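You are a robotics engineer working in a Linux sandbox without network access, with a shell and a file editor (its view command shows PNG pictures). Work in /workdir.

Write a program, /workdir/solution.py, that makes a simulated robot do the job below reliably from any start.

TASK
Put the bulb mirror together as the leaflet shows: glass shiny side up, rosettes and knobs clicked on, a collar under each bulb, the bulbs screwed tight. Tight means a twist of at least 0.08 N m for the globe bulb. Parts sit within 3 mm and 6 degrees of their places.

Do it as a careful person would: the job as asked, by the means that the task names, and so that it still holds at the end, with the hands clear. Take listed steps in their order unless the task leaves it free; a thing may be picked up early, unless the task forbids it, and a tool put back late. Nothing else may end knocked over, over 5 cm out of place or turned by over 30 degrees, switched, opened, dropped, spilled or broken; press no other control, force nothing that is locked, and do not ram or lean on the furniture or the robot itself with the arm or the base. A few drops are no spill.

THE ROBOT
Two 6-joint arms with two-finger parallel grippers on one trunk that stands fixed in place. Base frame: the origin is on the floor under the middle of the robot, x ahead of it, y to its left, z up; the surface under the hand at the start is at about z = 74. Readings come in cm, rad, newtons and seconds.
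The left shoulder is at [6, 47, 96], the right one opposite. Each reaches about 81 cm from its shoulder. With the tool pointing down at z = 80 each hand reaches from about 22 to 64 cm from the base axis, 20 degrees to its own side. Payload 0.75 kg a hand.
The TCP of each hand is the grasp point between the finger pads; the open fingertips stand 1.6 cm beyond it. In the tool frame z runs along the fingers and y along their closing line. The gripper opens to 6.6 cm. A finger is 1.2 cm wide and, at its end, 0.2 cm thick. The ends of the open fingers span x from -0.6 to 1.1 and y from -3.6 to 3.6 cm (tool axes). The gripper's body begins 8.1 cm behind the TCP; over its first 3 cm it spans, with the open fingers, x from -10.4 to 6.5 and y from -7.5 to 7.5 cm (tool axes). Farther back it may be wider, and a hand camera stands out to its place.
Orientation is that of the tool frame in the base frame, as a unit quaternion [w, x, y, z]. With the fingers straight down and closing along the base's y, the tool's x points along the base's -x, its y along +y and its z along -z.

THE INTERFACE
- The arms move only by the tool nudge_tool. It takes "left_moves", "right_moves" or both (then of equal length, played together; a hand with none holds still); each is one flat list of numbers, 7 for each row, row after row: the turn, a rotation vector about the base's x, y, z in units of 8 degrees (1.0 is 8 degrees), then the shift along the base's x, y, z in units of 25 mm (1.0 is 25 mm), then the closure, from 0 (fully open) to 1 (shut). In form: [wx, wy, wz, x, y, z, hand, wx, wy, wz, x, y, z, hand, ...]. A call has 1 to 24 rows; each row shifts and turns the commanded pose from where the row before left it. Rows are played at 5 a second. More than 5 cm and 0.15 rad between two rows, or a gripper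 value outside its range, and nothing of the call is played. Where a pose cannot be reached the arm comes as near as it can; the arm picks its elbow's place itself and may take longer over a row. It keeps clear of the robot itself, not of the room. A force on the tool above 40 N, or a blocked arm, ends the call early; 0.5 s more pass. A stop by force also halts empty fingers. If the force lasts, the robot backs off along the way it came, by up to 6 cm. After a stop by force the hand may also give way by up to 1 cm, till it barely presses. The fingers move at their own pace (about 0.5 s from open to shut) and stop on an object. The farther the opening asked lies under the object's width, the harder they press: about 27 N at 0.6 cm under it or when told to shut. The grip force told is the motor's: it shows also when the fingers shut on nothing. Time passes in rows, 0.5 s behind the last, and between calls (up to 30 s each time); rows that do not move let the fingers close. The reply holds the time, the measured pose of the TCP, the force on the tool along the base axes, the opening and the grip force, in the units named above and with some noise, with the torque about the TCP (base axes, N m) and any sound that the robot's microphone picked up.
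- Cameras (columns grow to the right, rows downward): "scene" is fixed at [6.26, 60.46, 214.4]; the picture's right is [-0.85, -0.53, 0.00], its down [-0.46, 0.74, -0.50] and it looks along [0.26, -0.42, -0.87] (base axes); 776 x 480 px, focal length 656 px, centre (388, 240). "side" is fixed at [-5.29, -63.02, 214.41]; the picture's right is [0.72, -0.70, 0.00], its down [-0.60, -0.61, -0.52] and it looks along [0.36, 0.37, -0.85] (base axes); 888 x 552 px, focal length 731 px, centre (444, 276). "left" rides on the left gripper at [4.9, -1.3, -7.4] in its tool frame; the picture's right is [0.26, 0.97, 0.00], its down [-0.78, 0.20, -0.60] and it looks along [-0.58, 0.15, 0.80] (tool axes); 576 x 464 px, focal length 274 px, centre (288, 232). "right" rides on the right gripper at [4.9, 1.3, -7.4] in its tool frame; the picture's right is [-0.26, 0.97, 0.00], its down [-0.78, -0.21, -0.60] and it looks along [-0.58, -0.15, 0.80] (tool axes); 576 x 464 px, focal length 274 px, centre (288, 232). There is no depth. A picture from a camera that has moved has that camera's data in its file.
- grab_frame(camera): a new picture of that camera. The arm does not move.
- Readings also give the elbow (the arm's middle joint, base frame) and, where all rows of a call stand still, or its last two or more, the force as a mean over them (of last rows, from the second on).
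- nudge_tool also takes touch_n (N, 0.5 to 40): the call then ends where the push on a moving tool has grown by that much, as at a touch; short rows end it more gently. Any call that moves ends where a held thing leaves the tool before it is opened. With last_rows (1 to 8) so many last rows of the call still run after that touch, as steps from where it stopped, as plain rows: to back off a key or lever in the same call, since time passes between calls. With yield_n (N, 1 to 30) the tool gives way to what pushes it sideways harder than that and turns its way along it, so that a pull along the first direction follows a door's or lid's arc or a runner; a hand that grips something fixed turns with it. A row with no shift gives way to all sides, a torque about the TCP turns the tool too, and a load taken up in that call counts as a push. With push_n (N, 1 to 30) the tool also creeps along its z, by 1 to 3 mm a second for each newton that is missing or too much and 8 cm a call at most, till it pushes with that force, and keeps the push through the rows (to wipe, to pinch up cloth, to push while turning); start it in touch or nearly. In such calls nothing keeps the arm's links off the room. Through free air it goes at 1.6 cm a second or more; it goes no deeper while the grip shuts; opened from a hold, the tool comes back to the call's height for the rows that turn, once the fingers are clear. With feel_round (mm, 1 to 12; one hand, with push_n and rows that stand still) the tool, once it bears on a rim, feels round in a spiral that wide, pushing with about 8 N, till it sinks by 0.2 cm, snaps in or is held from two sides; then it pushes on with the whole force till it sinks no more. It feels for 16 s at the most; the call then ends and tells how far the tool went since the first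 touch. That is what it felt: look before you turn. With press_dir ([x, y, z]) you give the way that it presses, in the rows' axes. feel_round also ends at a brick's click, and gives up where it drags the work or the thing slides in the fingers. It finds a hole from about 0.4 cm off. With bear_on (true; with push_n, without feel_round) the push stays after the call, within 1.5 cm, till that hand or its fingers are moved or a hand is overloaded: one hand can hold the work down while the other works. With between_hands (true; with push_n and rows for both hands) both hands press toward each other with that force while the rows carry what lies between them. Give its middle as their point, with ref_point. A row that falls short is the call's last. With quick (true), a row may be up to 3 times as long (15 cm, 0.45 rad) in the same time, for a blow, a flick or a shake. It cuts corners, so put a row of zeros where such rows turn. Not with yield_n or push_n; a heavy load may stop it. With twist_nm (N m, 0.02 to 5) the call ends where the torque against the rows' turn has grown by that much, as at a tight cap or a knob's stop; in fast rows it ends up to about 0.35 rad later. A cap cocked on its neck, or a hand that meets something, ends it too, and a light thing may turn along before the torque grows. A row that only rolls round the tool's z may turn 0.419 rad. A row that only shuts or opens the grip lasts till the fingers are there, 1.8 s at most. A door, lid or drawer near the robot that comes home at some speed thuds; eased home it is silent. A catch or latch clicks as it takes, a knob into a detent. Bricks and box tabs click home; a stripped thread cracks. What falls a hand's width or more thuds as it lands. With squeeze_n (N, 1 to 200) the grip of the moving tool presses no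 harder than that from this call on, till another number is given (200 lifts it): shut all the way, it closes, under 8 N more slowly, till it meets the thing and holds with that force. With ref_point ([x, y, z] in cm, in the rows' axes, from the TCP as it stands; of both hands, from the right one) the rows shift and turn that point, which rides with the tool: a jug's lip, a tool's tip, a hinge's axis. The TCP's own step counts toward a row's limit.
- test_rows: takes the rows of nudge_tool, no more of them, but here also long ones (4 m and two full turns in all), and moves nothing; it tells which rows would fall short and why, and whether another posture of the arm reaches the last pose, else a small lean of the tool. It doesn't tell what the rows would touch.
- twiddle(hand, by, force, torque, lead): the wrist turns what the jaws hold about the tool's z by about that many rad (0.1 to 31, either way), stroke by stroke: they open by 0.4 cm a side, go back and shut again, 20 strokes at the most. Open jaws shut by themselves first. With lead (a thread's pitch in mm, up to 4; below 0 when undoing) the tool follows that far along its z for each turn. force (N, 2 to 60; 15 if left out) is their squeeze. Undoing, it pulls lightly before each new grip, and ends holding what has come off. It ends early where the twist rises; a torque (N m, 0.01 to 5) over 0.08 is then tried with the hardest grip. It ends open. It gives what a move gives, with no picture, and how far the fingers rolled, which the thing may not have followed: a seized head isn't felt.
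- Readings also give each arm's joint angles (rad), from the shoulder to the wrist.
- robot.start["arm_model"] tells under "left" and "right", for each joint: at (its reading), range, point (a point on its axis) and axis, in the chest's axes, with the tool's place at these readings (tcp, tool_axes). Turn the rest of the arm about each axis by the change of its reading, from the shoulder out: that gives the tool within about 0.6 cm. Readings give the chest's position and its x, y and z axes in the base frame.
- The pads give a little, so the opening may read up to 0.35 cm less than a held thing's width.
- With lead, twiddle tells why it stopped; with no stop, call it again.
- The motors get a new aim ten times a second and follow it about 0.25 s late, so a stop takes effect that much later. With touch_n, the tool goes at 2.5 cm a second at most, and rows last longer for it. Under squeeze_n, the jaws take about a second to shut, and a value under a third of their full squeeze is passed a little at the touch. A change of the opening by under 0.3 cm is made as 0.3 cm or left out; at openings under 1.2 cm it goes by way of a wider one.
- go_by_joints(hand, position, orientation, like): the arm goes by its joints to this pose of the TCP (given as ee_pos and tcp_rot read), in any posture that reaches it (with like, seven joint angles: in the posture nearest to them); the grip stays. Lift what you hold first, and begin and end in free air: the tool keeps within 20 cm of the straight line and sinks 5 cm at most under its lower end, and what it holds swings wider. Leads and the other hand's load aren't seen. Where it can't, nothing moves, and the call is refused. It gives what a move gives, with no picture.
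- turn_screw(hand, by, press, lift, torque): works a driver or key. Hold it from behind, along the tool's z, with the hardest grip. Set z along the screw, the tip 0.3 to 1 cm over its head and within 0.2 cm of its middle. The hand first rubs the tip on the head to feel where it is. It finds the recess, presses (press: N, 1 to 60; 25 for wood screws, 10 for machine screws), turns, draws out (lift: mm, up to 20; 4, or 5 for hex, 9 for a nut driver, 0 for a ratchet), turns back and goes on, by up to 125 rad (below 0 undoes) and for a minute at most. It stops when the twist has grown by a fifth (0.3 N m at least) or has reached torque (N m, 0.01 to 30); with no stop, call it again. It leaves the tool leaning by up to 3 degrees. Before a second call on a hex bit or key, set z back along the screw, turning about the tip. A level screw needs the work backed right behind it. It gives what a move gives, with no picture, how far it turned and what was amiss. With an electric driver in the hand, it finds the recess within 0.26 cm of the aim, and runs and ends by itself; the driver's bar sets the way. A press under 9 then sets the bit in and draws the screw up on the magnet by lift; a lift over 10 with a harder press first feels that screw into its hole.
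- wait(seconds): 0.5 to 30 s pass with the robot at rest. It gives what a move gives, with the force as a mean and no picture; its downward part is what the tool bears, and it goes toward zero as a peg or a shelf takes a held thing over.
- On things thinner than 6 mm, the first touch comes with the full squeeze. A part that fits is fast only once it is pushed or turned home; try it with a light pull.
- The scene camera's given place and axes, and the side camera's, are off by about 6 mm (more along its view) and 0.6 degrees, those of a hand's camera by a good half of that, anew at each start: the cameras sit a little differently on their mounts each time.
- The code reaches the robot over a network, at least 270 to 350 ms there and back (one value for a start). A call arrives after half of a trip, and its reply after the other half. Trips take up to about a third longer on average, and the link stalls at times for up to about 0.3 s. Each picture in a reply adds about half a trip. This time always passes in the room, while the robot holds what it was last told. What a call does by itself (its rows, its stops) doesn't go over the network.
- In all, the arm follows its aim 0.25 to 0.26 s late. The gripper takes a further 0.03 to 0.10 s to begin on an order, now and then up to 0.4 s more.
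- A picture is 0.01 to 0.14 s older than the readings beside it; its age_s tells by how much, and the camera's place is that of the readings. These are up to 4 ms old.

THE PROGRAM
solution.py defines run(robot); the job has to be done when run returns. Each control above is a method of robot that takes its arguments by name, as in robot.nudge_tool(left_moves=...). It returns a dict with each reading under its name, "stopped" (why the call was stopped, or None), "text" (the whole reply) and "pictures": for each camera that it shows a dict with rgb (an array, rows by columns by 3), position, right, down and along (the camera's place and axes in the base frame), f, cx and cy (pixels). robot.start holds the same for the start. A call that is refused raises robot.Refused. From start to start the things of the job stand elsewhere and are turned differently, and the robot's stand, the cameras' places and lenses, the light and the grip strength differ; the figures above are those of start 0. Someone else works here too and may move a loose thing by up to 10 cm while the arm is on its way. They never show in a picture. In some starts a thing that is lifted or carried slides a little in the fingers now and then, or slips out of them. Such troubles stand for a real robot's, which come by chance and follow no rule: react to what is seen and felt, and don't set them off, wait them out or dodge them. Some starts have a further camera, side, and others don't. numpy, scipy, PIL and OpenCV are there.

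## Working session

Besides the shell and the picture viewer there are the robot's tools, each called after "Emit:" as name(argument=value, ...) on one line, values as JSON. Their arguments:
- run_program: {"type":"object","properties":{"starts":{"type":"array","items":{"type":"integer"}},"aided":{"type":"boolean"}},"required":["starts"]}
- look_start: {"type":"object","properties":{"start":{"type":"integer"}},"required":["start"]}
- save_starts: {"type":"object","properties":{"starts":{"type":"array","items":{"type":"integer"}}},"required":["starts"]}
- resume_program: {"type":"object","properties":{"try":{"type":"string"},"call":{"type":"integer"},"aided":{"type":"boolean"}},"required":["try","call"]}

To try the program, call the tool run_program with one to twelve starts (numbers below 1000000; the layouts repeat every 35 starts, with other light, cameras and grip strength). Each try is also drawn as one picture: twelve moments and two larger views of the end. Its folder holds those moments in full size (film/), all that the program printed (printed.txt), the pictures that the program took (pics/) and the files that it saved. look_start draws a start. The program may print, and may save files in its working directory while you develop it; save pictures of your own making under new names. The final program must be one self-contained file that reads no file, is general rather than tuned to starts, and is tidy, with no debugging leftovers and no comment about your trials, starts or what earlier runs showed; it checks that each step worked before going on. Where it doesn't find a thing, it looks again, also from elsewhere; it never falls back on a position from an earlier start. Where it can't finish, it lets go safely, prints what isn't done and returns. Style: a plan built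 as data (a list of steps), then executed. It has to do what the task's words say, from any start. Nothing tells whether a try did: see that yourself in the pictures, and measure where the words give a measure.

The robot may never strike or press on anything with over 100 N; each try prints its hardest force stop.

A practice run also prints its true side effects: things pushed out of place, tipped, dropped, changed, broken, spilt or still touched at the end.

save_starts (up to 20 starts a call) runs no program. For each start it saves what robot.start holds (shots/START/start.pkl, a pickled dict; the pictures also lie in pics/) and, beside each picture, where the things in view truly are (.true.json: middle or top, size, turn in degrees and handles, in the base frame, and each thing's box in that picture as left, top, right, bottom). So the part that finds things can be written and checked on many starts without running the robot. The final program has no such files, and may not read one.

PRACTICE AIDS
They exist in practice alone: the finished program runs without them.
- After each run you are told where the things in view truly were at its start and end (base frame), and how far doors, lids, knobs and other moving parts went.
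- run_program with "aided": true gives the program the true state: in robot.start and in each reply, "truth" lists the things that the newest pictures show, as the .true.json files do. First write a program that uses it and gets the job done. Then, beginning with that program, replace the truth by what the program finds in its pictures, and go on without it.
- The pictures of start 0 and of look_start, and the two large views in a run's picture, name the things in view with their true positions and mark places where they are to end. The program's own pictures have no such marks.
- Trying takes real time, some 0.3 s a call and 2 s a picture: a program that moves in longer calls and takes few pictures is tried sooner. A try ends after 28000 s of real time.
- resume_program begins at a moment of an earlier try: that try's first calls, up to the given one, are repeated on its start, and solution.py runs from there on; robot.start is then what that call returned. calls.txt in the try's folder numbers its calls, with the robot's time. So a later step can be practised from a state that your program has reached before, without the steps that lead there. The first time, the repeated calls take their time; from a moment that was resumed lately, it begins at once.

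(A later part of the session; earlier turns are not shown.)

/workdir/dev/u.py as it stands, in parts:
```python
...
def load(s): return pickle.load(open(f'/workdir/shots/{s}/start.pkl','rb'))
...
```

```bash
cd /workdir; cat dev/src/c_vision.py dev/src/d_eyes.py
```

```text
# ---------------------------------------------------------------- pictures and outlines

FINGER = np.array([(.83, 0, 1.6), (-.14, 0, 1.6), (.83, .2, 1.6), (-.14, .2, 1.6), (1.68, 2.0, -2.5),
                   (1.9, .4, -3.7), (-2.5, .67, -5.0), (-2.5, 2.0, -5.0)])
FINGER_ROOT = box((-2.6, 3.0), (.4, 3.3), (-4.0, -6.6))


def finger_solids(width):
    """Both fingers as convex solids in the tool's frame."""
    return [(shape + (0, width / 2, 0)) * (1, side, 1) for side in (1, -1) for shape in (FINGER, FINGER_ROOT)]


class View:
    """A picture, with the pose of the camera that took it (x right, y down, z along)."""

    def __init__(self, picture):
        self.rgb = np.asarray(picture["rgb"])
        self.height, self.width = self.rgb.shape[:2]
        self.f, self.centre = picture["f"], np.array([picture["cx"], picture["cy"]]) - .5
        axes = np.column_stack([picture["right"], picture["down"], picture["along"]])
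        self.told = Pose(picture["position"], Rotation.from_matrix(axes).as_matrix())
        self.pose = self.told
        self.tool = None
        self.hidden = np.zeros((self.height, self.width), np.uint8)
        self.colour = cv2.GaussianBlur(self.rgb.astype(np.float32), (0, 0), .7)
        self.white = self.colour.min(2)

    def project(self, points, pose=None):
        """Pixels and depths of points."""
        pose = pose or self.pose
        local = (np.asarray(points) - pose.p) @ pose.R
        return local[..., :2] / np.maximum(local[..., 2:], .3) * self.f + self.centre, local[..., 2]

    def ray(self, pixel):
        return unit(self.pose.R @ np.append((np.asarray(pixel) - self.centre) / self.f, 1))

    def on_level(self, pixel, z):
        ray = self.ray(pixel)
        return self.pose.p + ray * (z - self.pose.p[2]) / min(ray[2], -1e-3)

    def paint(self, canvas, points, value=1, pose=None):
        pixels, depth = self.project(points, pose)
        if depth.max() > 1:
            hull = cv2.convexHull(np.clip(pixels, -4000, 4000).astype(np.float32))
            cv2.fillConvexPoly(canvas, (hull * 8).round().astype(np.int32), value, shift=3)

    def hide(self, solids, margin=4):
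        """Marks what these solids cover as not to be used."""
        canvas = np.zeros_like(self.hidden)
        for solid in solids:
            self.paint(canvas, solid)
        self.hidden |= cv2.dilate(canvas, np.ones((2 * margin + 1,) * 2, np.uint8))

    def usable(self, pixels, border=3):
        inside = np.all((pixels > border) & (pixels < np.array([self.width, self.height]) - 1 - border), axis=-1)
        at = np.where(inside[..., None], pixels, 0).round().astype(int)
        return inside & (self.hidden[at[..., 1], at[..., 0]] == 0)

    def sample(self, image, pixels):
        shape = pixels.shape[:-1]
        flat = (pixels if pixels.ndim == 3 else pixels.reshape(1, -1, 2)).astype(np.float32)
        values = cv2.remap(image, flat[..., 0], flat[..., 1], cv2.INTER_LINEAR, borderMode=cv2.BORDER_REPLICATE)
        return values.reshape(shape + image.shape[2:])

    def from_above(self, image, z, xs, ys):
        """The picture spread over a level grid: rows follow xs and columns ys."""
        grid = np.stack([*np.meshgrid(xs, ys, indexing="ij"), np.full((len(xs), len(ys)), z)], -1)
        pixels, depth = self.project(grid)
        return self.sample(image, pixels), self.usable(pixels) & (depth > 1)


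def outline(view, camera, solids, holes=(), step=3.0):
    """Points along the outline of a union of convex solids and of holes: place, pixel and normal to the dark side."""
    hulls = []
    for index, solid in enumerate([*solids, *holes]):
        pixels, depth = view.project(solid, camera)
        if depth.min() > 2 and np.all(pixels.max(0) > 0) and np.all(pixels.min(0) < (view.width, view.height)):
            order = cv2.convexHull(pixels.astype(np.float32), returnPoints=False)[:, 0]
            corners = pixels[order]
            sides = np.roll(corners, -1, 0) - corners
            lengths = np.linalg.norm(sides, axis=1) + 1e-6
            normals = np.column_stack([sides[:, 1], -sides[:, 0]]) / lengths[:, None]
            hulls.append((index >= len(solids), solid[order], depth[order], corners, lengths, normals))
    found = [np.zeros((0, 7))]
    for hull in hulls:
        is_hole, points, depth, corners, lengths, normals = hull
        marks = np.concatenate([[0], np.cumsum(lengths)])
        along = np.arange(min(step, marks[-1]) / 2, marks[-1], min(step, marks[-1] / 12))
        i = np.searchsorted(marks, along) - 1
        j, share = (i + 1) % len(points), (along - marks[i]) / lengths[i]
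        pixels = corners[i] + (corners[j] - corners[i]) * share[:, None]
        share = share * depth[i] / (share * depth[i] + (1 - share) * depth[j])
        keep = view.usable(pixels)
        for other in hulls:
            near = np.all(other[3].min(0) < corners.max(0) + 2) and np.all(other[3].max(0) > corners.min(0) - 2)
            if near and other is not hull and not is_hole and not other[0]:
                keep &= ((pixels + 2 * normals[i]) @ other[5].T - (other[3] * other[5]).sum(1)).max(1) > 0
        found.append(np.column_stack([points[i] + (points[j] - points[i]) * share[:, None], pixels,
                                      normals[i] * (-1 if is_hole else 1)])[keep])
    found = np.vstack(found)
    return found[:, :3], found[:, 3:5], found[:, 5:]


def find_edges(view, image, pixels, normals, reach):
    """How far along each normal the image falls most steeply, and by how much it falls there."""
    steps = np.arange(-reach - 1.5, reach + 1.51, .5)
    profile = view.sample(image, pixels[:, None] + normals[:, None] * steps[:, None])
    fall, steps = profile[:, :-4] - profile[:, 4:], steps[2:-2]
    if fall.ndim == 3:
        fall = np.linalg.norm(fall, axis=2)
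    best = (fall * np.exp(-.5 * (steps / reach) ** 2)).argmax(1).clip(1, len(steps) - 2)
    a, b, c = (fall[np.arange(len(best)), best + k] for k in (-1, 0, 1))
    return steps[best] + .5 * np.clip((a - c) / (2 * (a - 2 * b + c) - 1e-6), -1, 1), b


def pixel_rates(view, camera, points, normals):
    """How far each pixel moves along its normal when its point moves, per cm along the base axes."""
    local = (points - camera.p) @ camera.R
    rates = np.column_stack([normals, -(normals * local[:, :2]).sum(1) / local[:, 2]]) * view.f / local[:, 2:]
    return rates @ camera.R.T


@dataclass
class Fit:
    step: np.ndarray
    information: np.ndarray
    share: float
    count: int


def fit_pose(edges, spread, reaches, step=None, contrast=12.0):
    """Finds the step (shift and turn) that brings a model onto the edges in pictures.

    edges(step, reach) gives, for points on the model's outline, their rates of moving with the step,
    how far off the edge lies and its strength. spread is the covariance of the step beforehand.
    """
    step = np.zeros(len(spread)) if step is None else step
    prior = np.linalg.inv(spread)
    for reach in reaches:
        rates, offsets, strength = edges(step, reach)
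        strong = strength > contrast
        if strong.sum() < 8:
            return Fit(step, np.zeros_like(prior), 0.0, 0)
        rates, offsets, change, scale = rates[strong], offsets[strong], np.zeros(len(step)), max(.45, reach / 5)
        for width in (3 * scale, 2 * scale, scale, scale, scale):
            weights = 1 / (1 + ((offsets - rates @ change) / width) ** 2) / (1.5 * scale) ** 2
            information = rates.T @ (rates * weights[:, None])
            change = np.linalg.solve(information + prior, rates.T @ (weights * offsets) - prior @ step)
        step = step + change
    good = int((abs(offsets - rates @ change) < 1.0).sum())
    return Fit(step, information, good / len(strength), good)


def camera_edges(view, image, camera, model):
    """The edges function for moving a camera; model(camera) gives the outline that it should see."""
    def edges(step, reach):
        moved = camera.moved(step)
        points, pixels, normals = model(moved)
        if not len(points):
            return np.zeros((0, 6)), np.zeros(0), np.zeros(0)
        rates = -pixel_rates(view, moved, points, normals)
        return np.hstack([rates, np.cross(points - moved.p, rates)]), *find_edges(view, image, pixels, normals, reach)
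    return edges


def frame_solids():
    """The frame's white sockets, their holes and its seats, in the frame's own axes."""
    sockets = [lathe([(SOCKET_R, PLATE_Z), (SOCKET_R, SOCKET_Z)], at) for at in SOCKETS]
    holes = [ring(.7, SOCKET_Z - .14, at) for at in SOCKETS]
    whole, wall = (7.3, 10.52), (9.64, 10.52)
    blocks = [box(whole, whole, (PLATE_Z, SEAT_Z)), box(wall, whole, (SEAT_Z, WALL_Z)), box(whole, wall, (SEAT_Z, WALL_Z))]
    seats = [[block * (a, b, 1) + (GLASS_U, 0, 0) for block in blocks] for a, b in CORNERS]
    return sockets, holes, seats


SOCKET_SOLIDS, SOCKET_HOLES, SEAT_SOLIDS = frame_solids()
FRAME_MARKS = [[socket] for socket in SOCKET_SOLIDS] + SEAT_SOLIDS


def band_pass(image, fine, coarse):
    return cv2.GaussianBlur(image, (0, 0), fine) - cv2.GaussianBlur(image, (0, 0), coarse)


def find_frame(view):
    """The frame's x, y and turn from a fixed camera, by its pattern of sockets and seats on a dark plate."""
    cell = .3
    xs, ys = np.arange(10, 90, cell), np.arange(-55, 55, cell)
    top, _ = view.from_above(view.white, SEAT_Z, xs, ys)
    us, vs = np.arange(-16, 16, cell), np.arange(-20, 20, cell)
    grid = np.stack(np.meshgrid(us, vs, indexing="ij"), -1)
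    best = (0.0, None)
    for turn in np.arange(-20, 21, 2) * DEG:
        local = grid @ rot_z(turn)[:2, :2]
        u, v = local[..., 0], abs(local[..., 1])
        marks = (abs(abs(u - GLASS_U) - 8.9) < 1.7) & (abs(v - 8.9) < 1.7)
        for at in SOCKETS[:3]:
            marks |= np.hypot(u - at[0], v - at[1]) < 1.4
        plate = (abs(u) < PLATE_HALF[0] - 1) & (v < PLATE_HALF[1] - 1)
        pattern = (marks - marks[plate].mean()) * plate
        pattern = cv2.GaussianBlur(pattern.astype(np.float32), (0, 0), 1.5)
        scores = cv2.matchTemplate(top, pattern, cv2.TM_CCORR)
        i, j = np.unravel_index(scores.argmax(), scores.shape)
        if scores[i, j] > best[0]:
            best = (scores[i, j], np.array([xs[i] - us[0], ys[j] - vs[0], turn]))
    return best[1]


def catch_frame(view, camera, spread, reach):
    """A first step for a camera (in the frame's axes) whose pose is only roughly known."""
    shades = band_pass(view.white, 1.5, 7) * (view.hidden == 0)
    margin = int(reach) + 40
    shades = np.pad(shades, margin)
    points, choices = [], []
    for solids in FRAME_MARKS:
        point = np.vstack(solids).mean(0)
        pixel, depth = view.project(point, camera)
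        if depth < 5 or not view.usable(pixel):
            continue
        canvas = np.zeros((view.height, view.width), np.float32)
        for solid in solids:
            view.paint(canvas, solid, 1.0, camera)
        x, y = pixel.round().astype(int) + margin
        half = int(min(38, 4 * view.f / depth))
        pattern = band_pass(np.pad(canvas, margin)[y - half:y + half + 1, x - half:x + half + 1], 1.5, 7)
        span = half + int(reach)
        scores = cv2.matchTemplate(shades[y - span:y + span + 1, x - span:x + span + 1], pattern, cv2.TM_CCOEFF_NORMED)
        peaks = np.argwhere((scores >= cv2.dilate(scores, np.ones((9, 9)))) & (scores > .4))
        peaks = sorted(peaks, key=lambda at: -scores[tuple(at)])[:6]
        if peaks:
            points.append(point)
            choices.append(pixel + np.array(peaks)[:, ::-1] - int(reach))
    if len(points) < 3:
        return None
    points, prior = np.array(points), np.linalg.inv(spread)

    def solve(pairs, step):
        at, wanted = points[[i for i, _ in pairs]], np.array([pixel for _, pixel in pairs])
        for _ in range(2):
            moved = camera.moved(step)
            both, normals = np.repeat(at, 2, 0), np.tile(np.eye(2), (len(at), 1))
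            rates = -pixel_rates(view, moved, both, normals)
            rates = np.hstack([rates, np.cross(both - moved.p, rates)]) / 1.5
            miss = (wanted - view.project(at, moved)[0]).ravel() / 1.5
            step = step + np.linalg.solve(rates.T @ rates + prior, rates.T @ miss - prior @ step)
        return step

    def agreeing(step, within):
        pixels = view.project(points, camera.moved(step))[0]
        nearest = [options[np.linalg.norm(options - pixel, axis=1).argmin()] for options, pixel in zip(choices, pixels)]
        return [(i, nearest[i]) for i in range(len(points)) if norm(nearest[i] - pixels[i]) < within]

    best = (0.0, None)
    for i, j in itertools.combinations(range(len(points)), 2):
        if norm(points[i] - points[j]) < 15:
            continue
        for a, b in itertools.product(choices[i][:2], choices[j][:2]):
            step = solve([(i, a), (j, b)], np.zeros(6))
            for within in (9, 5):
                pairs = agreeing(step, within)
                step = solve(pairs, step) if pairs else step
            score = len(agreeing(step, 3.5)) - .05 * step @ prior @ step
            if score > best[0]:
                best = (score, step)
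    return best[1] if best[0] > 2.4 else None


def finger_outline(view, camera, width):
    """The straight edges of the two fingers, in the tool's frame."""
    points, normals = [], []
    for side in (1, -1):
        corners = (FINGER + (0, width / 2, 0)) * (1, side, 1)
        for a, b, count in ((1, 6, 30), (0, 1, 8), (4, 2, 20)):
            along = corners[a] + (corners[b] - corners[a]) * np.linspace(.15, .85, count)[:, None]
            ends = view.project(along[[0, -1]], camera)[0]
            way = unit(ends[1] - ends[0]) * side
            points.append(along)
            normals.append(np.tile([way[1], -way[0]], (count, 1)))
    points = np.vstack(points)
    return points, view.project(points, camera)[0], np.vstack(normals)


# ---------------------------------------------------------------- calibration

ARM_SPREAD = np.array([*np.array([1, 1, 1, 3, 2, 3]) * DEG, *np.array([.06, .12, .4]) * DEG,
                       .3, .3, .3, *[.4 * DEG] * 3, .35, .35, .5, *[.4 * DEG] * 3])
PICTURE_SPREAD = np.diag(np.array([.025, .025, .025, .001, .001, .001]) ** 2)


class Eyes:
    """Takes pictures and keeps a Kalman estimate of the frame's place and of both arms' errors."""

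    def __init__(self, robot, arms):
        self.robot, self.arms = robot, arms
        self.state = np.zeros(45)
        self.spread = np.diag(np.concatenate([[2.0, 2.0, 2 * DEG], ARM_SPREAD, ARM_SPREAD]) ** 2)
        self.slots = {"left": slice(3, 24), "right": slice(24, 45)}
        self.mounts = {name: arm.reading.inverse() @ View(robot.start["pictures"][name]).told
                       for name, arm in arms.items()}
        self.covers = lambda: []

    @property
    def frame(self):
        return self.frame_at(self.state)

    @staticmethod
    def frame_at(state):
        return Pose((state[0], state[1], 0), rot_z(state[2]))

    def mount(self, name, state=None):
        return self.mounts[name].moved((self.state if state is None else state)[self.slots[name]][15:])

    def doubt_frame(self, shift):
        self.spread[:3, :3] += np.diag([shift, shift, shift / 15]) ** 2

    def rates(self, predict, indices):
        pose = predict(self.state)
        rates = np.zeros((6, len(self.state)))
        for i in indices:
            state = self.state.copy()
            state[i] += 1e-4
            rates[:, i] = pose.step_to(predict(state)) / 1e-4
        return rates

    def update(self, predict, indices, seen, noise):
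        """Takes in that predict(state) was seen at a pose, with this covariance."""
        before = self.state
        for _ in range(2):
            rates = self.rates(predict, indices)
            gain = self.spread @ rates.T @ np.linalg.inv(rates @ self.spread @ rates.T + noise)
            self.state = before + gain @ (predict(self.state).step_to(seen) + rates @ (self.state - before))
        self.spread = self.spread - gain @ rates @ self.spread
        self.spread = (self.spread + self.spread.T) / 2
        for name, arm in self.arms.items():
            arm.errors = self.state[self.slots[name]]

    def measured(self, fit, start, spread):
        """The pose and covariance that the edges alone give, with the prior taken out again."""
        information = fit.information + np.linalg.inv(spread) * 1e-3
        noise = np.linalg.inv(information)
        return start.moved(fit.step + noise @ np.linalg.solve(spread, fit.step) * .999), noise

    def calibrate_mount(self, arm, views):
        """Finds how the camera sits on the hand from the fingers' edges; views are (view, opening) pairs."""
        indices = range(self.slots[arm.name].start + 15, self.slots[arm.name].stop)
        start, spread = self.mount(arm.name), self.spread[np.ix_(indices, indices)]

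        def edges_of(step, reach):
            parts = [camera_edges(view, view.colour.max(2), start,
                                  lambda camera: finger_outline(view, camera, width))(step, reach)
                     for view, width in views]
            return [np.concatenate(column) for column in zip(*parts)]

        fits = [fit_pose(edges_of, spread, (14, 10, 6, 4, 3, 2, 2), np.array([x, y, 0, 0, 0, 0]), 15)
                for x in (0, -.45, .45) for y in (0, -.45, .45)]
        fit = max(fits, key=lambda f: f.share)
        if fit.share > .6:
            seen, noise = self.measured(fit, start, spread)
            self.update(lambda state: self.mount(arm.name, state), indices, seen,
                        noise + np.diag([.03, .02, .04, .002, .002, .002]) ** 2)
        return fit.share > .6

    def grab(self, camera):
        return View(self.robot.grab_frame(camera=camera)["pictures"][camera])

    def look(self, arm, held=(), register=True):
        """A picture of a hand's camera, posed in the true world; held are solids in the tool's frame."""
        view = self.grab(arm.name)
        name, slot, q = arm.name, self.slots[arm.name], arm.joints.copy()
        drift = arm.forward(q).inverse() @ view.told @ self.mounts[name].inverse()

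        def predict(state):
            return self.frame_at(state).inverse() @ arm.true_pose(q, state[slot]) @ drift @ self.mount(name, state)

        def place(camera):
            view.pose = self.frame @ camera
            view.tool = view.pose @ self.mount(name).inverse()

        place(predict(self.state))
        view.hide([view.tool(solid) for solid in finger_solids(arm.width)])
        view.registered = 0
        if register:
            bare = view.hidden.copy()
            view.hide([view.tool(solid) for solid in held] + self.covers(view))
            self.register(view, predict, [0, 1, 2, *range(slot.start, slot.stop)], place)
            view.hidden = bare
        return view

    def register(self, view, predict, indices, place):
        start, rates = predict(self.state), self.rates(predict, indices)
        spread = rates @ self.spread @ rates.T + PICTURE_SPREAD
        edges = camera_edges(view, view.white, start, lambda camera: outline(
            view, camera, SOCKET_SOLIDS + sum(SEAT_SOLIDS, []), SOCKET_HOLES))
        slopes = edges(np.zeros(6), 2)[0]
        if len(slopes) < 40:
            return
        doubt = np.sqrt(np.einsum("ij,jk,ik->i", slopes, spread, slopes)).mean()
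        step = np.zeros(6) if doubt < 2.5 else catch_frame(view, start, spread, np.clip(4 * doubt, 15, 70))
        if step is None:
            return
        fit = fit_pose(edges, spread, (5, 3, 2, 2), step)
        view.fit = fit
        if fit.share < .68 or fit.count < 30:
            return
        seen, noise = self.measured(fit, start, spread)
        self.update(predict, indices, seen, noise + PICTURE_SPREAD)
        place(start.moved(fit.step))
        view.registered = fit.count
```

```bash
cd /workdir; cat dev/x0.py dev/x2.py dev/x6.py dev/build.py dev/vv.py dev/u.py dev/lib0.py
```

```text
def setup(robot):
    arms={n:Arm(robot,n) for n in ('left','right')}
    eyes=Eyes(robot,arms); eyes.covers=lambda v:[]
    for a in arms.values():
        a.jump(a.solve(Pose((48,56*a.side,108),tool_axes(0,55*DEG))))
        vs=[]
        for w in (6.6,3.4):
            a.grip(w); vs.append((eyes.grab(a.name),a.width))
        print('mount',eyes.calibrate_mount(a,vs),a.errors[15:18])
        a.grip(6.6)
    eyes.state[:3]=find_frame(eyes.grab('scene')); print('frame',eyes.state[:3])
    F=eyes.frame
    for a in arms.values():
        for u,v,z,az,lean,roll in ((-10,2,102,0,0,0),(-10,4,92,0,-10,0),(-10,10,92,-50,10,0),(-6,16,90,-70,20,0),(-2,14,88,-30,10,-40),(-12,0,88,20,5,0)):
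            p=eyes.frame((u,v*a.side,z)); R=tool_axes(az*DEG*a.side,lean*DEG,roll*DEG*a.side)
            for k in range(30):
                q=a.solve(Pose(p,R))
                if q is not None and q[2]>.6: break
                p=p+unit((a.shoulder-p)*[1,1,0])
            a.jump(q); view=eyes.look(a)
            pass
        pass
        a.jump(a.solve(Pose((25,55*a.side,105),tool_axes(0))))
    return arms,eyes
import os
START=int(os.getcwd().split('start')[-1].split('_')[0]) if 'start' in os.getcwd() else -1
def things(r,name): return [t for t in r['truth'] if name in t['name']]
def brief(r,a,tag=''):
    keep=[l for l in r['text'].split('\n') if not any(l.startswith(k) for k in ('left_','right_','chest','t:','left joints','right joints'))]
    print('  ',tag,r['t'],a.pose.p,'F',a.force,'M',r[a.name+'_moment'],'w',a.width,r[a.name+'_gripper_force'],r['stopped'] or '',keep or '')
def tr(robot,name,near,cam='scene'):
    T=things(robot.grab_frame(camera=cam),name)
    if not T: print('    no truth'); return
    t=min(T,key=lambda t:norm(np.array(t['centre'][:2])-near[:2])); print('    truth',name,t['centre'],t['yaw'],t['tilt'],{k:v for k,v in t.items() if k not in ('name','centre','yaw','tilt','size','box','foot_top_z')}); return t
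VIEWS=[]
def shot(eyes,a,tag='',**k):
    v=eyes.look(a,**k); VIEWS.append((tag,a.name,v.rgb,v.f,v.centre,v.pose.p,v.pose.R,v.tool.p,v.tool.R,eyes.state[:3].copy(),v.registered,a.width,{n:(b.pose.p,b.pose.R,b.width) for n,b in eyes.arms.items()}))
    pickle.dump(VIEWS,open('views.pkl','wb')); return v
def reach_lean(a,p,minb=.45,roll=0):
    az=heading(p-a.shoulder)
    for l in range(0,60):
        P=Pose(p,tool_axes(az,l*DEG,roll)); q=a.solve(P)
        if q is not None and q[2]>ELBOW_CRANK+minb: return P
def run(robot):
    robot=Log(robot)
    try: EXP[START%1000//35 if START>=35 else 0](robot)
    except Exception as e:
        import traceback; traceback.print_exc(file=sys.stdout)
TIP=np.array([.35,0,1.6])
def at(point,p,R): return Pose(p-R@point,R)
def aim(a,pt,T,within=.04,tries=6,tag=''):
    out=tag
    for i in range(tries+1):
        e=a.pose(pt)-T; out+=' [%.1f %.1f %.1f]'%tuple(e*10)
        if (norm(e[:2])<within and abs(e[2])<.12) or i==tries: break
        a.creep(pt,T)
    print(out)
def goto(a,P,safe=92):
    if a.pose.p[2]<safe-1: a.move(a.pose.shifted(UP*(safe-a.pose.p[2])))
    H=P.shifted(UP*max(0,safe-P.p[2]))
    path=a.line(a.pose,H,a.joints)
    if path is None: a.jump(a.solve(H))
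    else: a.follow(path)
def pick(a,eyes,base,az,lean,w,h=.2,sq=20):
    R=tool_axes(az,lean); p=base+UP*(h+.5*np.sin(lean)); P=at(TIP,p,R)
    goto(a,P); a.grip(w); a.move(P.shifted(UP*4)); shot(eyes,a,'pre'); a.move(P.shifted(UP*.3),speed=6); aim(a,TIP,p,.06,3,'pick')
    brief(a.grip(0,sq),a,'grip'); pt=a.pose.inverse()(base); pt[1]=0; shot(eyes,a,'grip',register=False); a.move(a.pose.shifted(UP*8),speed=10); return pt
def setdown(a,eyes,pt,uv,ztop,zend,az,lean,off=(0,0),steps=8):
    R=tool_axes(az,lean); T=eyes.frame((*uv,ztop+.3)); goto(a,at(pt,T,R)); a.move(at(pt,T+UP*2,R),speed=10); v=shot(eyes,a,'above'); print('reg',v.registered)
    T=eyes.frame((*uv,ztop+.3))+np.array([*off,0]); a.move(at(pt,T+UP*.3,R),speed=5); aim(a,pt,T,tag='aim'); shot(eyes,a,'aimed',register=False)
    while T[2]>zend-.3:
        T=T-UP*.2; r=a.creep(pt,T); e=a.pose(pt)-T; print('   z %.2f'%a.pose(pt)[2],e*10,a.force,r.get('sound',''))
        if e[2]>.3: break
    for i in range(steps):
        r=a.lean_on(pt,-UP*4); brief(r,a,'push z %.2f'%a.pose(pt)[2])
        if 'click' in r['text']: break
    shot(eyes,a,'pushed',register=False)
    if steps: a.lean_on(pt,UP*4*(i+1))
def release(a,eyes,w):
    a.grip(w,200); a.bias=a.bias*0; a.move(a.pose.shifted(UP*5),speed=8); shot(eyes,a,'after')
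def e_press(robot):
    arms,eyes=setup(robot); a=arms['left']; F=eyes.frame
    pt=pick(a,eyes,np.array([37.4,38.9,74.8]),-30*DEG,0,4.4)
    setdown(a,eyes,pt,PINS[2],79.7,79.0,-40*DEG,0); release(a,eyes,4.4); tr(robot,'rosette',F((*PINS[2],0)))
    pt=pick(a,eyes,np.array([36.4,44.6,74.8]),-10*DEG,30*DEG,4.4)
    setdown(a,eyes,pt,PINS[0],79.7,79.0,-35*DEG,30*DEG,off=(.1,.1)); release(a,eyes,4.4); tr(robot,'rosette',F((*PINS[0],0)))
    pt=pick(a,eyes,np.array([31.68,30.43,74.8]),-90*DEG,0,4.2,h=.5)
    setdown(a,eyes,pt,SHAFTS['white knob'],78.5,77.5,-50*DEG,0); release(a,eyes,4.2)
def strokes(robot,a,eyes,sock,lean,A,n,sq=10):
    c=eyes.frame((*SOCKETS[sock],83.8)); az=heading(c-a.shoulder); G=np.array([.2,0,0]) if lean else np.zeros(3); tot=0
    def pose(al): return at(G,c*[1,1,0]+UP*max(82.9,83.8-.3*tot/6.28-.1),tool_axes(az+al,lean))
    def arc(a0,a1): return [pose(x) for x in np.linspace(a0,a1,int(abs(a1-a0)/.15)+2)[1:]]
    a.grip(6.4); a.move(*arc(0,A),speed=25)
    for k in range(n):
        t0=a.reply['t']; e0=a.pose(G)-pose(A).p-pose(A).R@G
        a.grip(0,sq); w=a.width; r=a.move(*arc(A,-A),speed=25,loaded=True); tot+=2*A; e1=a.pose(G)-pose(-A).p-pose(-A).R@G
        print('  stroke %.0f w %.2f %.2f'%(tot/DEG,w,a.width),e0,e1,'F',a.force,'M',r['right_moment'],'lag %.3f'%turn_of(a.pose.R@pose(-A).R.T)[2],r['stopped'] or '',r.get('sound',''),end='')
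        a.grip(6.4,200); a.move(*arc(-A,A),speed=25); print(' t %.1f'%(a.reply['t']-t0),end=''); tr(robot,'globe',c)
def e_screw(robot):
    arms,eyes=setup(robot); a=arms['right']; F=eyes.frame
    for base,sock,lean in (((40.8,-20.9),3,25),((36.8,-27.5),5,0)):
        pt=pick(a,eyes,np.array([*base,74.8]),30*DEG,lean*DEG,5.6,h=.9)
        setdown(a,eyes,pt,SOCKETS[sock],79.6,77.42,35*DEG,lean*DEG,steps=0); release(a,eyes,5.6); tr(robot,'collar',F((*SOCKETS[sock],0)))
    for k,(sock,lean,A,n) in enumerate(((3,30,45,15),(5,0,120,6))):
        g=np.array([49.8,-20.9-6.6*k,80.2]); R=tool_axes(80*DEG,lean*DEG); P=at(np.array([.2,0,0]),g,R)
        goto(a,P,95); a.grip(6.6); a.move(P,speed=8); a.grip(0,15); pt=a.pose.inverse()(g-UP*5.45); pt[1]=0; a.move(P.shifted(UP*12),speed=10)
        az=heading(F((*SOCKETS[sock],0))-a.shoulder)
        setdown(a,eyes,pt,SOCKETS[sock],79.6,78.35,az,lean*DEG,steps=0); a.grip(6.6,200); a.bias=a.bias*0; tr(robot,'globe',a.pose.p)
        strokes(robot,a,eyes,sock,lean*DEG,A*DEG,n); a.move(a.pose.shifted(UP*8),speed=10); shot(eyes,a,'after')
    tr(robot,'frame',F.p)
EXP={3:e_press,4:e_screw}
import sys,glob
parts=sorted(glob.glob('/workdir/dev/src/*.py'))
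src=''.join(open(p).read() for p in parts)
open('/workdir/dev/core.py','w').write(src)
if len(sys.argv)>1 and sys.argv[1]!='final':
    src+="\n\nimport sys; sys.path.insert(0,'/workdir/dev')\nfrom lib0 import Log\nimport pickle, time\nnp.set_printoptions(precision=2,suppress=True,linewidth=170)\n"+''.join(open(f'/workdir/dev/{a}.py').read() for a in sys.argv[1:])
if len(sys.argv)>1: open('/workdir/solution.py','w').write(src)
from u import *
from core import *
np.set_printoptions(precision=2,suppress=True,linewidth=170)
def views(run):
    out=[]
    for tag,name,rgb,f,c,p,R,tp,tR,fr,reg,w,others in pickle.load(open(f'/workdir/runs/{run}/views.pkl','rb')):
        v=View(dict(rgb=rgb,f=f,cx=c[0]+.5,cy=c[1]+.5,position=p,right=R[:,0],down=R[:,1],along=R[:,2]))
        v.tool=Pose(tp,tR); v.frame=Pose((fr[0],fr[1],0),rot_z(fr[2])); v.tag=tag; v.arm=name; v.registered=reg; v.opening=w; v.others=others
        out.append(v)
    return out
def crop(v,at,half,lines=(),size=400,gain=1,pts=()):
    c,d=v.project(np.asarray(at,float)); h=half*v.f/d; k=size/(2*h)
    M=np.array([[k,0,size/2-k*c[0]],[0,k,size/2-k*c[1]]])
    im=cv2.warpAffine(v.rgb,M,(size,size),flags=cv2.INTER_CUBIC)
    if gain!=1: im=(255*(im/255.)**(1/gain)).astype(np.uint8)
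    for L in lines:
        p=v.project(L)[0]*k+M[:,2]
        cv2.polylines(im,[(p*8).round().astype(np.int32)],True,(0,255,0),1,cv2.LINE_AA,3)
    for P in pts:
        for p in v.project(np.reshape(P,(-1,3)))[0]*k+M[:,2]: cv2.circle(im,tuple((p*8).round().astype(int)),8,(255,0,0),-1,cv2.LINE_AA,3)
    return im
def tri(pairs):
    A=np.zeros((3,3)); b=np.zeros(3)
    for v,px in pairs:
        r=v.ray(px); M=np.eye(3)-np.outer(r,r); A+=M; b+=M@v.pose.p
    return np.linalg.solve(A,b)
import pickle, json, numpy as np, cv2, glob
def load(s): return pickle.load(open(f'/workdir/shots/{s}/start.pkl','rb'))
def truth(s):
    out=[]
    for f in sorted(glob.glob(f'/workdir/shots/{s}/pics/*.true.json')):
        for t in json.load(open(f))['things']:
            if not any(o['name']==t['name'] and o['centre']==t['centre'] for o in out): out.append(t)
    return out
def save(name,rgb,k=1):
    if k!=1: rgb=cv2.resize(rgb,None,fx=k,fy=k,interpolation=cv2.INTER_CUBIC)
    cv2.imwrite('/workdir/v/'+name+'.png',rgb[:,:,::-1])
def proj(p,X):
    d=np.asarray(X,float)-p['position']; z=d@p['along']
    return np.stack([p['cx']+p['f']*(d@p['right'])/z,p['cy']+p['f']*(d@p['down'])/z],-1)
def ortho(p,z,x0,x1,y0,y1,s):
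    xs=np.arange(x1,x0,-1/s); ys=np.arange(y1,y0,-1/s)
    X=np.stack([*np.meshgrid(xs,ys,indexing='ij'),np.full((len(xs),len(ys)),z)],-1)
    uv=proj(p,X).astype(np.float32)
    return cv2.remap(p['rgb'],uv[...,0]-.5,uv[...,1]-.5,cv2.INTER_CUBIC)
from lib0 import *
def last(): return sorted(glob.glob('/workdir/runs/*'))[-1]
def pics(d,cam=None):
    return [(i,c,p) for i,(n,k,r) in enumerate(readlog(d)) if i for c,p in r['pictures'].items() if cam in (None,c)]
def sheet(name,ims,cols=3,k=1):
    h=max(i.shape[0] for i in ims); w=max(i.shape[1] for i in ims)
    ims=[np.pad(i,((0,h-i.shape[0]),(0,w-i.shape[1]),(0,0))) for i in ims]
    while len(ims)%cols: ims.append(ims[0]*0)
    save(name,np.vstack([np.hstack(ims[i:i+cols]) for i in range(0,len(ims),cols)]),k)
import numpy as np, time, os, pickle
from scipy.spatial.transform import Rotation as Rot
def quat(R):
    q=Rot.from_matrix(R).as_quat(); return [float(q[3]),float(q[0]),float(q[1]),float(q[2])]
def mat(q): return Rot.from_quat([q[1],q[2],q[3],q[0]]).as_matrix()
def tool(az,tilt,roll=0):
    R0=np.diag([-1.,1,-1])
    return Rot.from_euler('z',az,degrees=True).as_matrix()@Rot.from_euler('y',-tilt,degrees=True).as_matrix()@R0@Rot.from_euler('z',roll,degrees=True).as_matrix()
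class Log:
    def __init__(s,robot):
        s.r=robot; s.Refused=robot.Refused; s.start=robot.start; s.f=open('log.pkl','wb'); s.put('start',{},robot.start)
    def put(s,n,k,r):
        r=dict(r); r['pictures']={c:dict(p) for c,p in r.get('pictures',{}).items()}
        pickle.dump((n,k,r),s.f); s.f.flush()
    def __getattr__(s,n):
        def f(**k):
            r=getattr(s.r,n)(**k); s.put(n,k,r); return r
        return f
def readlog(d):
    out=[]
    with open(f'{d}/log.pkl','rb') as f:
        while True:
            try: out.append(pickle.load(f))
            except Exception: return out
```

View /workdir/start0/pics/000_scene.png

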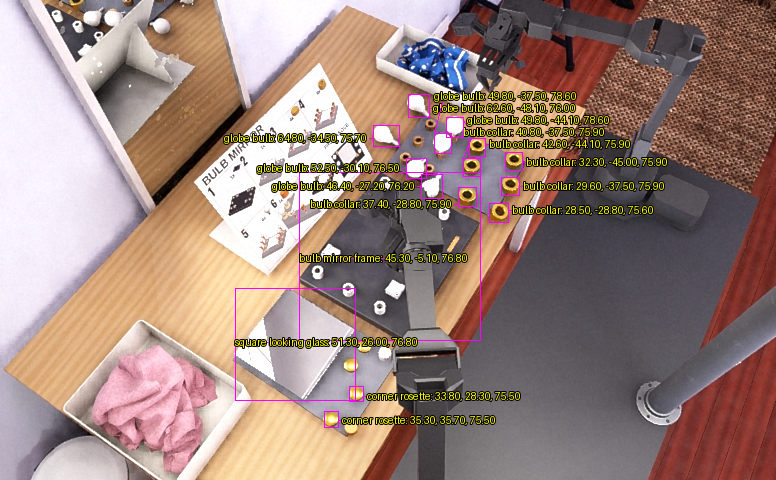

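```bash
cd /workdir; cat dev/t4.py; ls runs; ls v | head -50; python3 -c "
import json,glob
for f in glob.glob('shots/0/pics/*scene*.true.json'):
    d=json.load(open(f)); print([k for k in d]);
    for t in d['things']: print({k:v for k,v in t.items() if k!='box'})
"
```

```text
from vv import *
class Rb: pass
rb=Rb(); rb.start=load(0)
a=Arm(rb,'left'); print(a.limits.T)
def poses(G,s,phi,roll,tilt,edge=0):
    psi=-np.arctan2(s,9.5)
    Rg=rot_y(tilt); far=np.array([9.5,0,0])
    p=far+Rg@(np.array([-9.5,s,0])-far)
    R=rot_y(phi)@tool_axes(psi,np.pi/2,roll)
    return G@Pose((0,0,0),rot_z(edge))@Pose(p,R)
def ok(P,near=None):
    best=None
    for n in (np.zeros(6),np.array([0,0,0,2.5,0,0]),np.array([0,0,0,-2.5,0,0])):
        q=a.solve(P,n)
        if q is not None:
            w=a.links(q)[1]
            return 'w' if w[0]<20 and w[2]<92 else ('s' if abs(q[4])<.25 else '+')
    return '-'
for s_ in (0,2,7,8,11,18,19,23,29,6):
    T=truth(s_); f=[t for t in T if 'frame' in t['name']][0]; g=[t for t in T if 'glass' in t['name']][0]
    F=Pose((*f['centre'][:2],0),rot_z((f['yaw']+90)*DEG))@Pose((2.5,0,78.6)); G=Pose(g['centre'],rot_z(((g['yaw']+45)%90-45)*DEG))
    out=f'{s_:2d} '
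    for phi in (30,40,50):
        out+=f' | {phi}: '
        for s in (-5,0,5):
            out+=''.join(ok(poses(X,s,phi*DEG,np.pi/2,t*DEG)) for X in (G,F) for t in (0,phi))+' '
    out+=' left edge '+''.join(ok(poses(G,s,40*DEG,np.pi/2,t*DEG,-np.pi/2)) for s in (0,-5) for t in (0,40))
    print(out,a.solve(poses(G,0,40*DEG,np.pi/2,0)),a.solve(poses(F,0,40*DEG,np.pi/2,0)))
003_start0
004_start0
005_start10
005_start20
005_start6
006_start41
006_start45
007_start6
008_start6
009_start111
009_start41
009_start76
010_start111
011_start111
011_start146
011_start181
012_start111
012_start146
013_start111
013_start146
a.png
b.png
fleft.png
fright.png
lay0.png
lay1.png
lay2.png
['time_s', 'things']
{'name': 'bulb mirror frame', 'centre': [45.3, -5.1, 76.8], 'size': [36.0, 29.0, 5.6], 'yaw': -90.0, 'tilt': 0, 'foot_top_z': [74.0, 79.6]}
{'name': 'square looking glass', 'centre': [51.3, 26.0, 76.8], 'size': [19.0, 19.0, 0.4], 'yaw': -91.0, 'tilt': 0, 'foot_top_z': [76.6, 77.0]}
{'name': 'bulb collar', 'centre': [37.4, -28.8, 75.9], 'size': [4.2, 4.0, 2.2], 'yaw': -65.0, 'tilt': 0, 'foot_top_z': [74.8, 77.0]}
{'name': 'bulb collar', 'centre': [40.8, -37.5, 75.9], 'size': [4.2, 4.0, 2.2], 'yaw': -90.0, 'tilt': 0, 'foot_top_z': [74.8, 77.0]}
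{'name': 'bulb collar', 'centre': [42.6, -44.1, 75.9], 'size': [4.2, 4.0, 2.2], 'yaw': -21.0, 'tilt': 0, 'foot_top_z': [74.8, 77.0]}
{'name': 'bulb collar', 'centre': [28.5, -28.8, 75.6], 'size': [4.2, 4.0, 2.2], 'yaw': 130.0, 'tilt': 17, 'foot_top_z': [73.8, 77.5]}
{'name': 'bulb collar', 'centre': [29.6, -37.5, 75.9], 'size': [4.2, 4.0, 2.2], 'yaw': 6.0, 'tilt': 0, 'foot_top_z': [74.8, 77.0]}
{'name': 'bulb collar', 'centre': [32.3, -45.0, 75.9], 'size': [4.2, 4.0, 2.2], 'yaw': 160.0, 'tilt': 0, 'foot_top_z': [74.8, 77.0]}
{'name': 'globe bulb', 'centre': [52.5, -30.1, 76.5], 'size': [4.5, 4.5, 7.7], 'yaw': -165.0, 'tilt': 71, 'foot_top_z': [72.3, 80.8]}
{'name': 'globe bulb', 'centre': [64.8, -34.5, 75.7], 'size': [4.5, 4.5, 7.7], 'yaw': -179.0, 'tilt': 71, 'foot_top_z': [72.4, 79.1]}
{'name': 'globe bulb', 'centre': [62.6, -48.1, 76.0], 'size': [4.5, 4.5, 7.7], 'yaw': 160.0, 'tilt': 81, 'foot_top_z': [73.2, 78.8]}
{'name': 'globe bulb', 'centre': [46.4, -27.2, 76.2], 'size': [4.5, 4.5, 7.7], 'yaw': -97.0, 'tilt': 89, 'foot_top_z': [73.9, 78.5]}
{'name': 'globe bulb', 'centre': [49.8, -37.5, 78.6], 'size': [4.5, 4.5, 7.7], 'yaw': -90.0, 'tilt': 0, 'foot_top_z': [74.8, 82.5]}
{'name': 'globe bulb', 'centre': [49.8, -44.1, 78.6], 'size': [4.5, 4.5, 7.7], 'yaw': -90.0, 'tilt': 0, 'foot_top_z': [74.8, 82.5]}
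{'name': 'corner rosette', 'centre': [35.3, 35.7, 75.5], 'size': [3.0, 3.0, 1.4], 'yaw': -166.0, 'tilt': 0, 'foot_top_z': [74.8, 76.2]}
{'name': 'corner rosette', 'centre': [33.8, 28.3, 75.5], 'size': [3.0, 3.0, 1.4], 'yaw': -169.0, 'tilt': 0, 'foot_top_z': [74.8, 76.2]}
```

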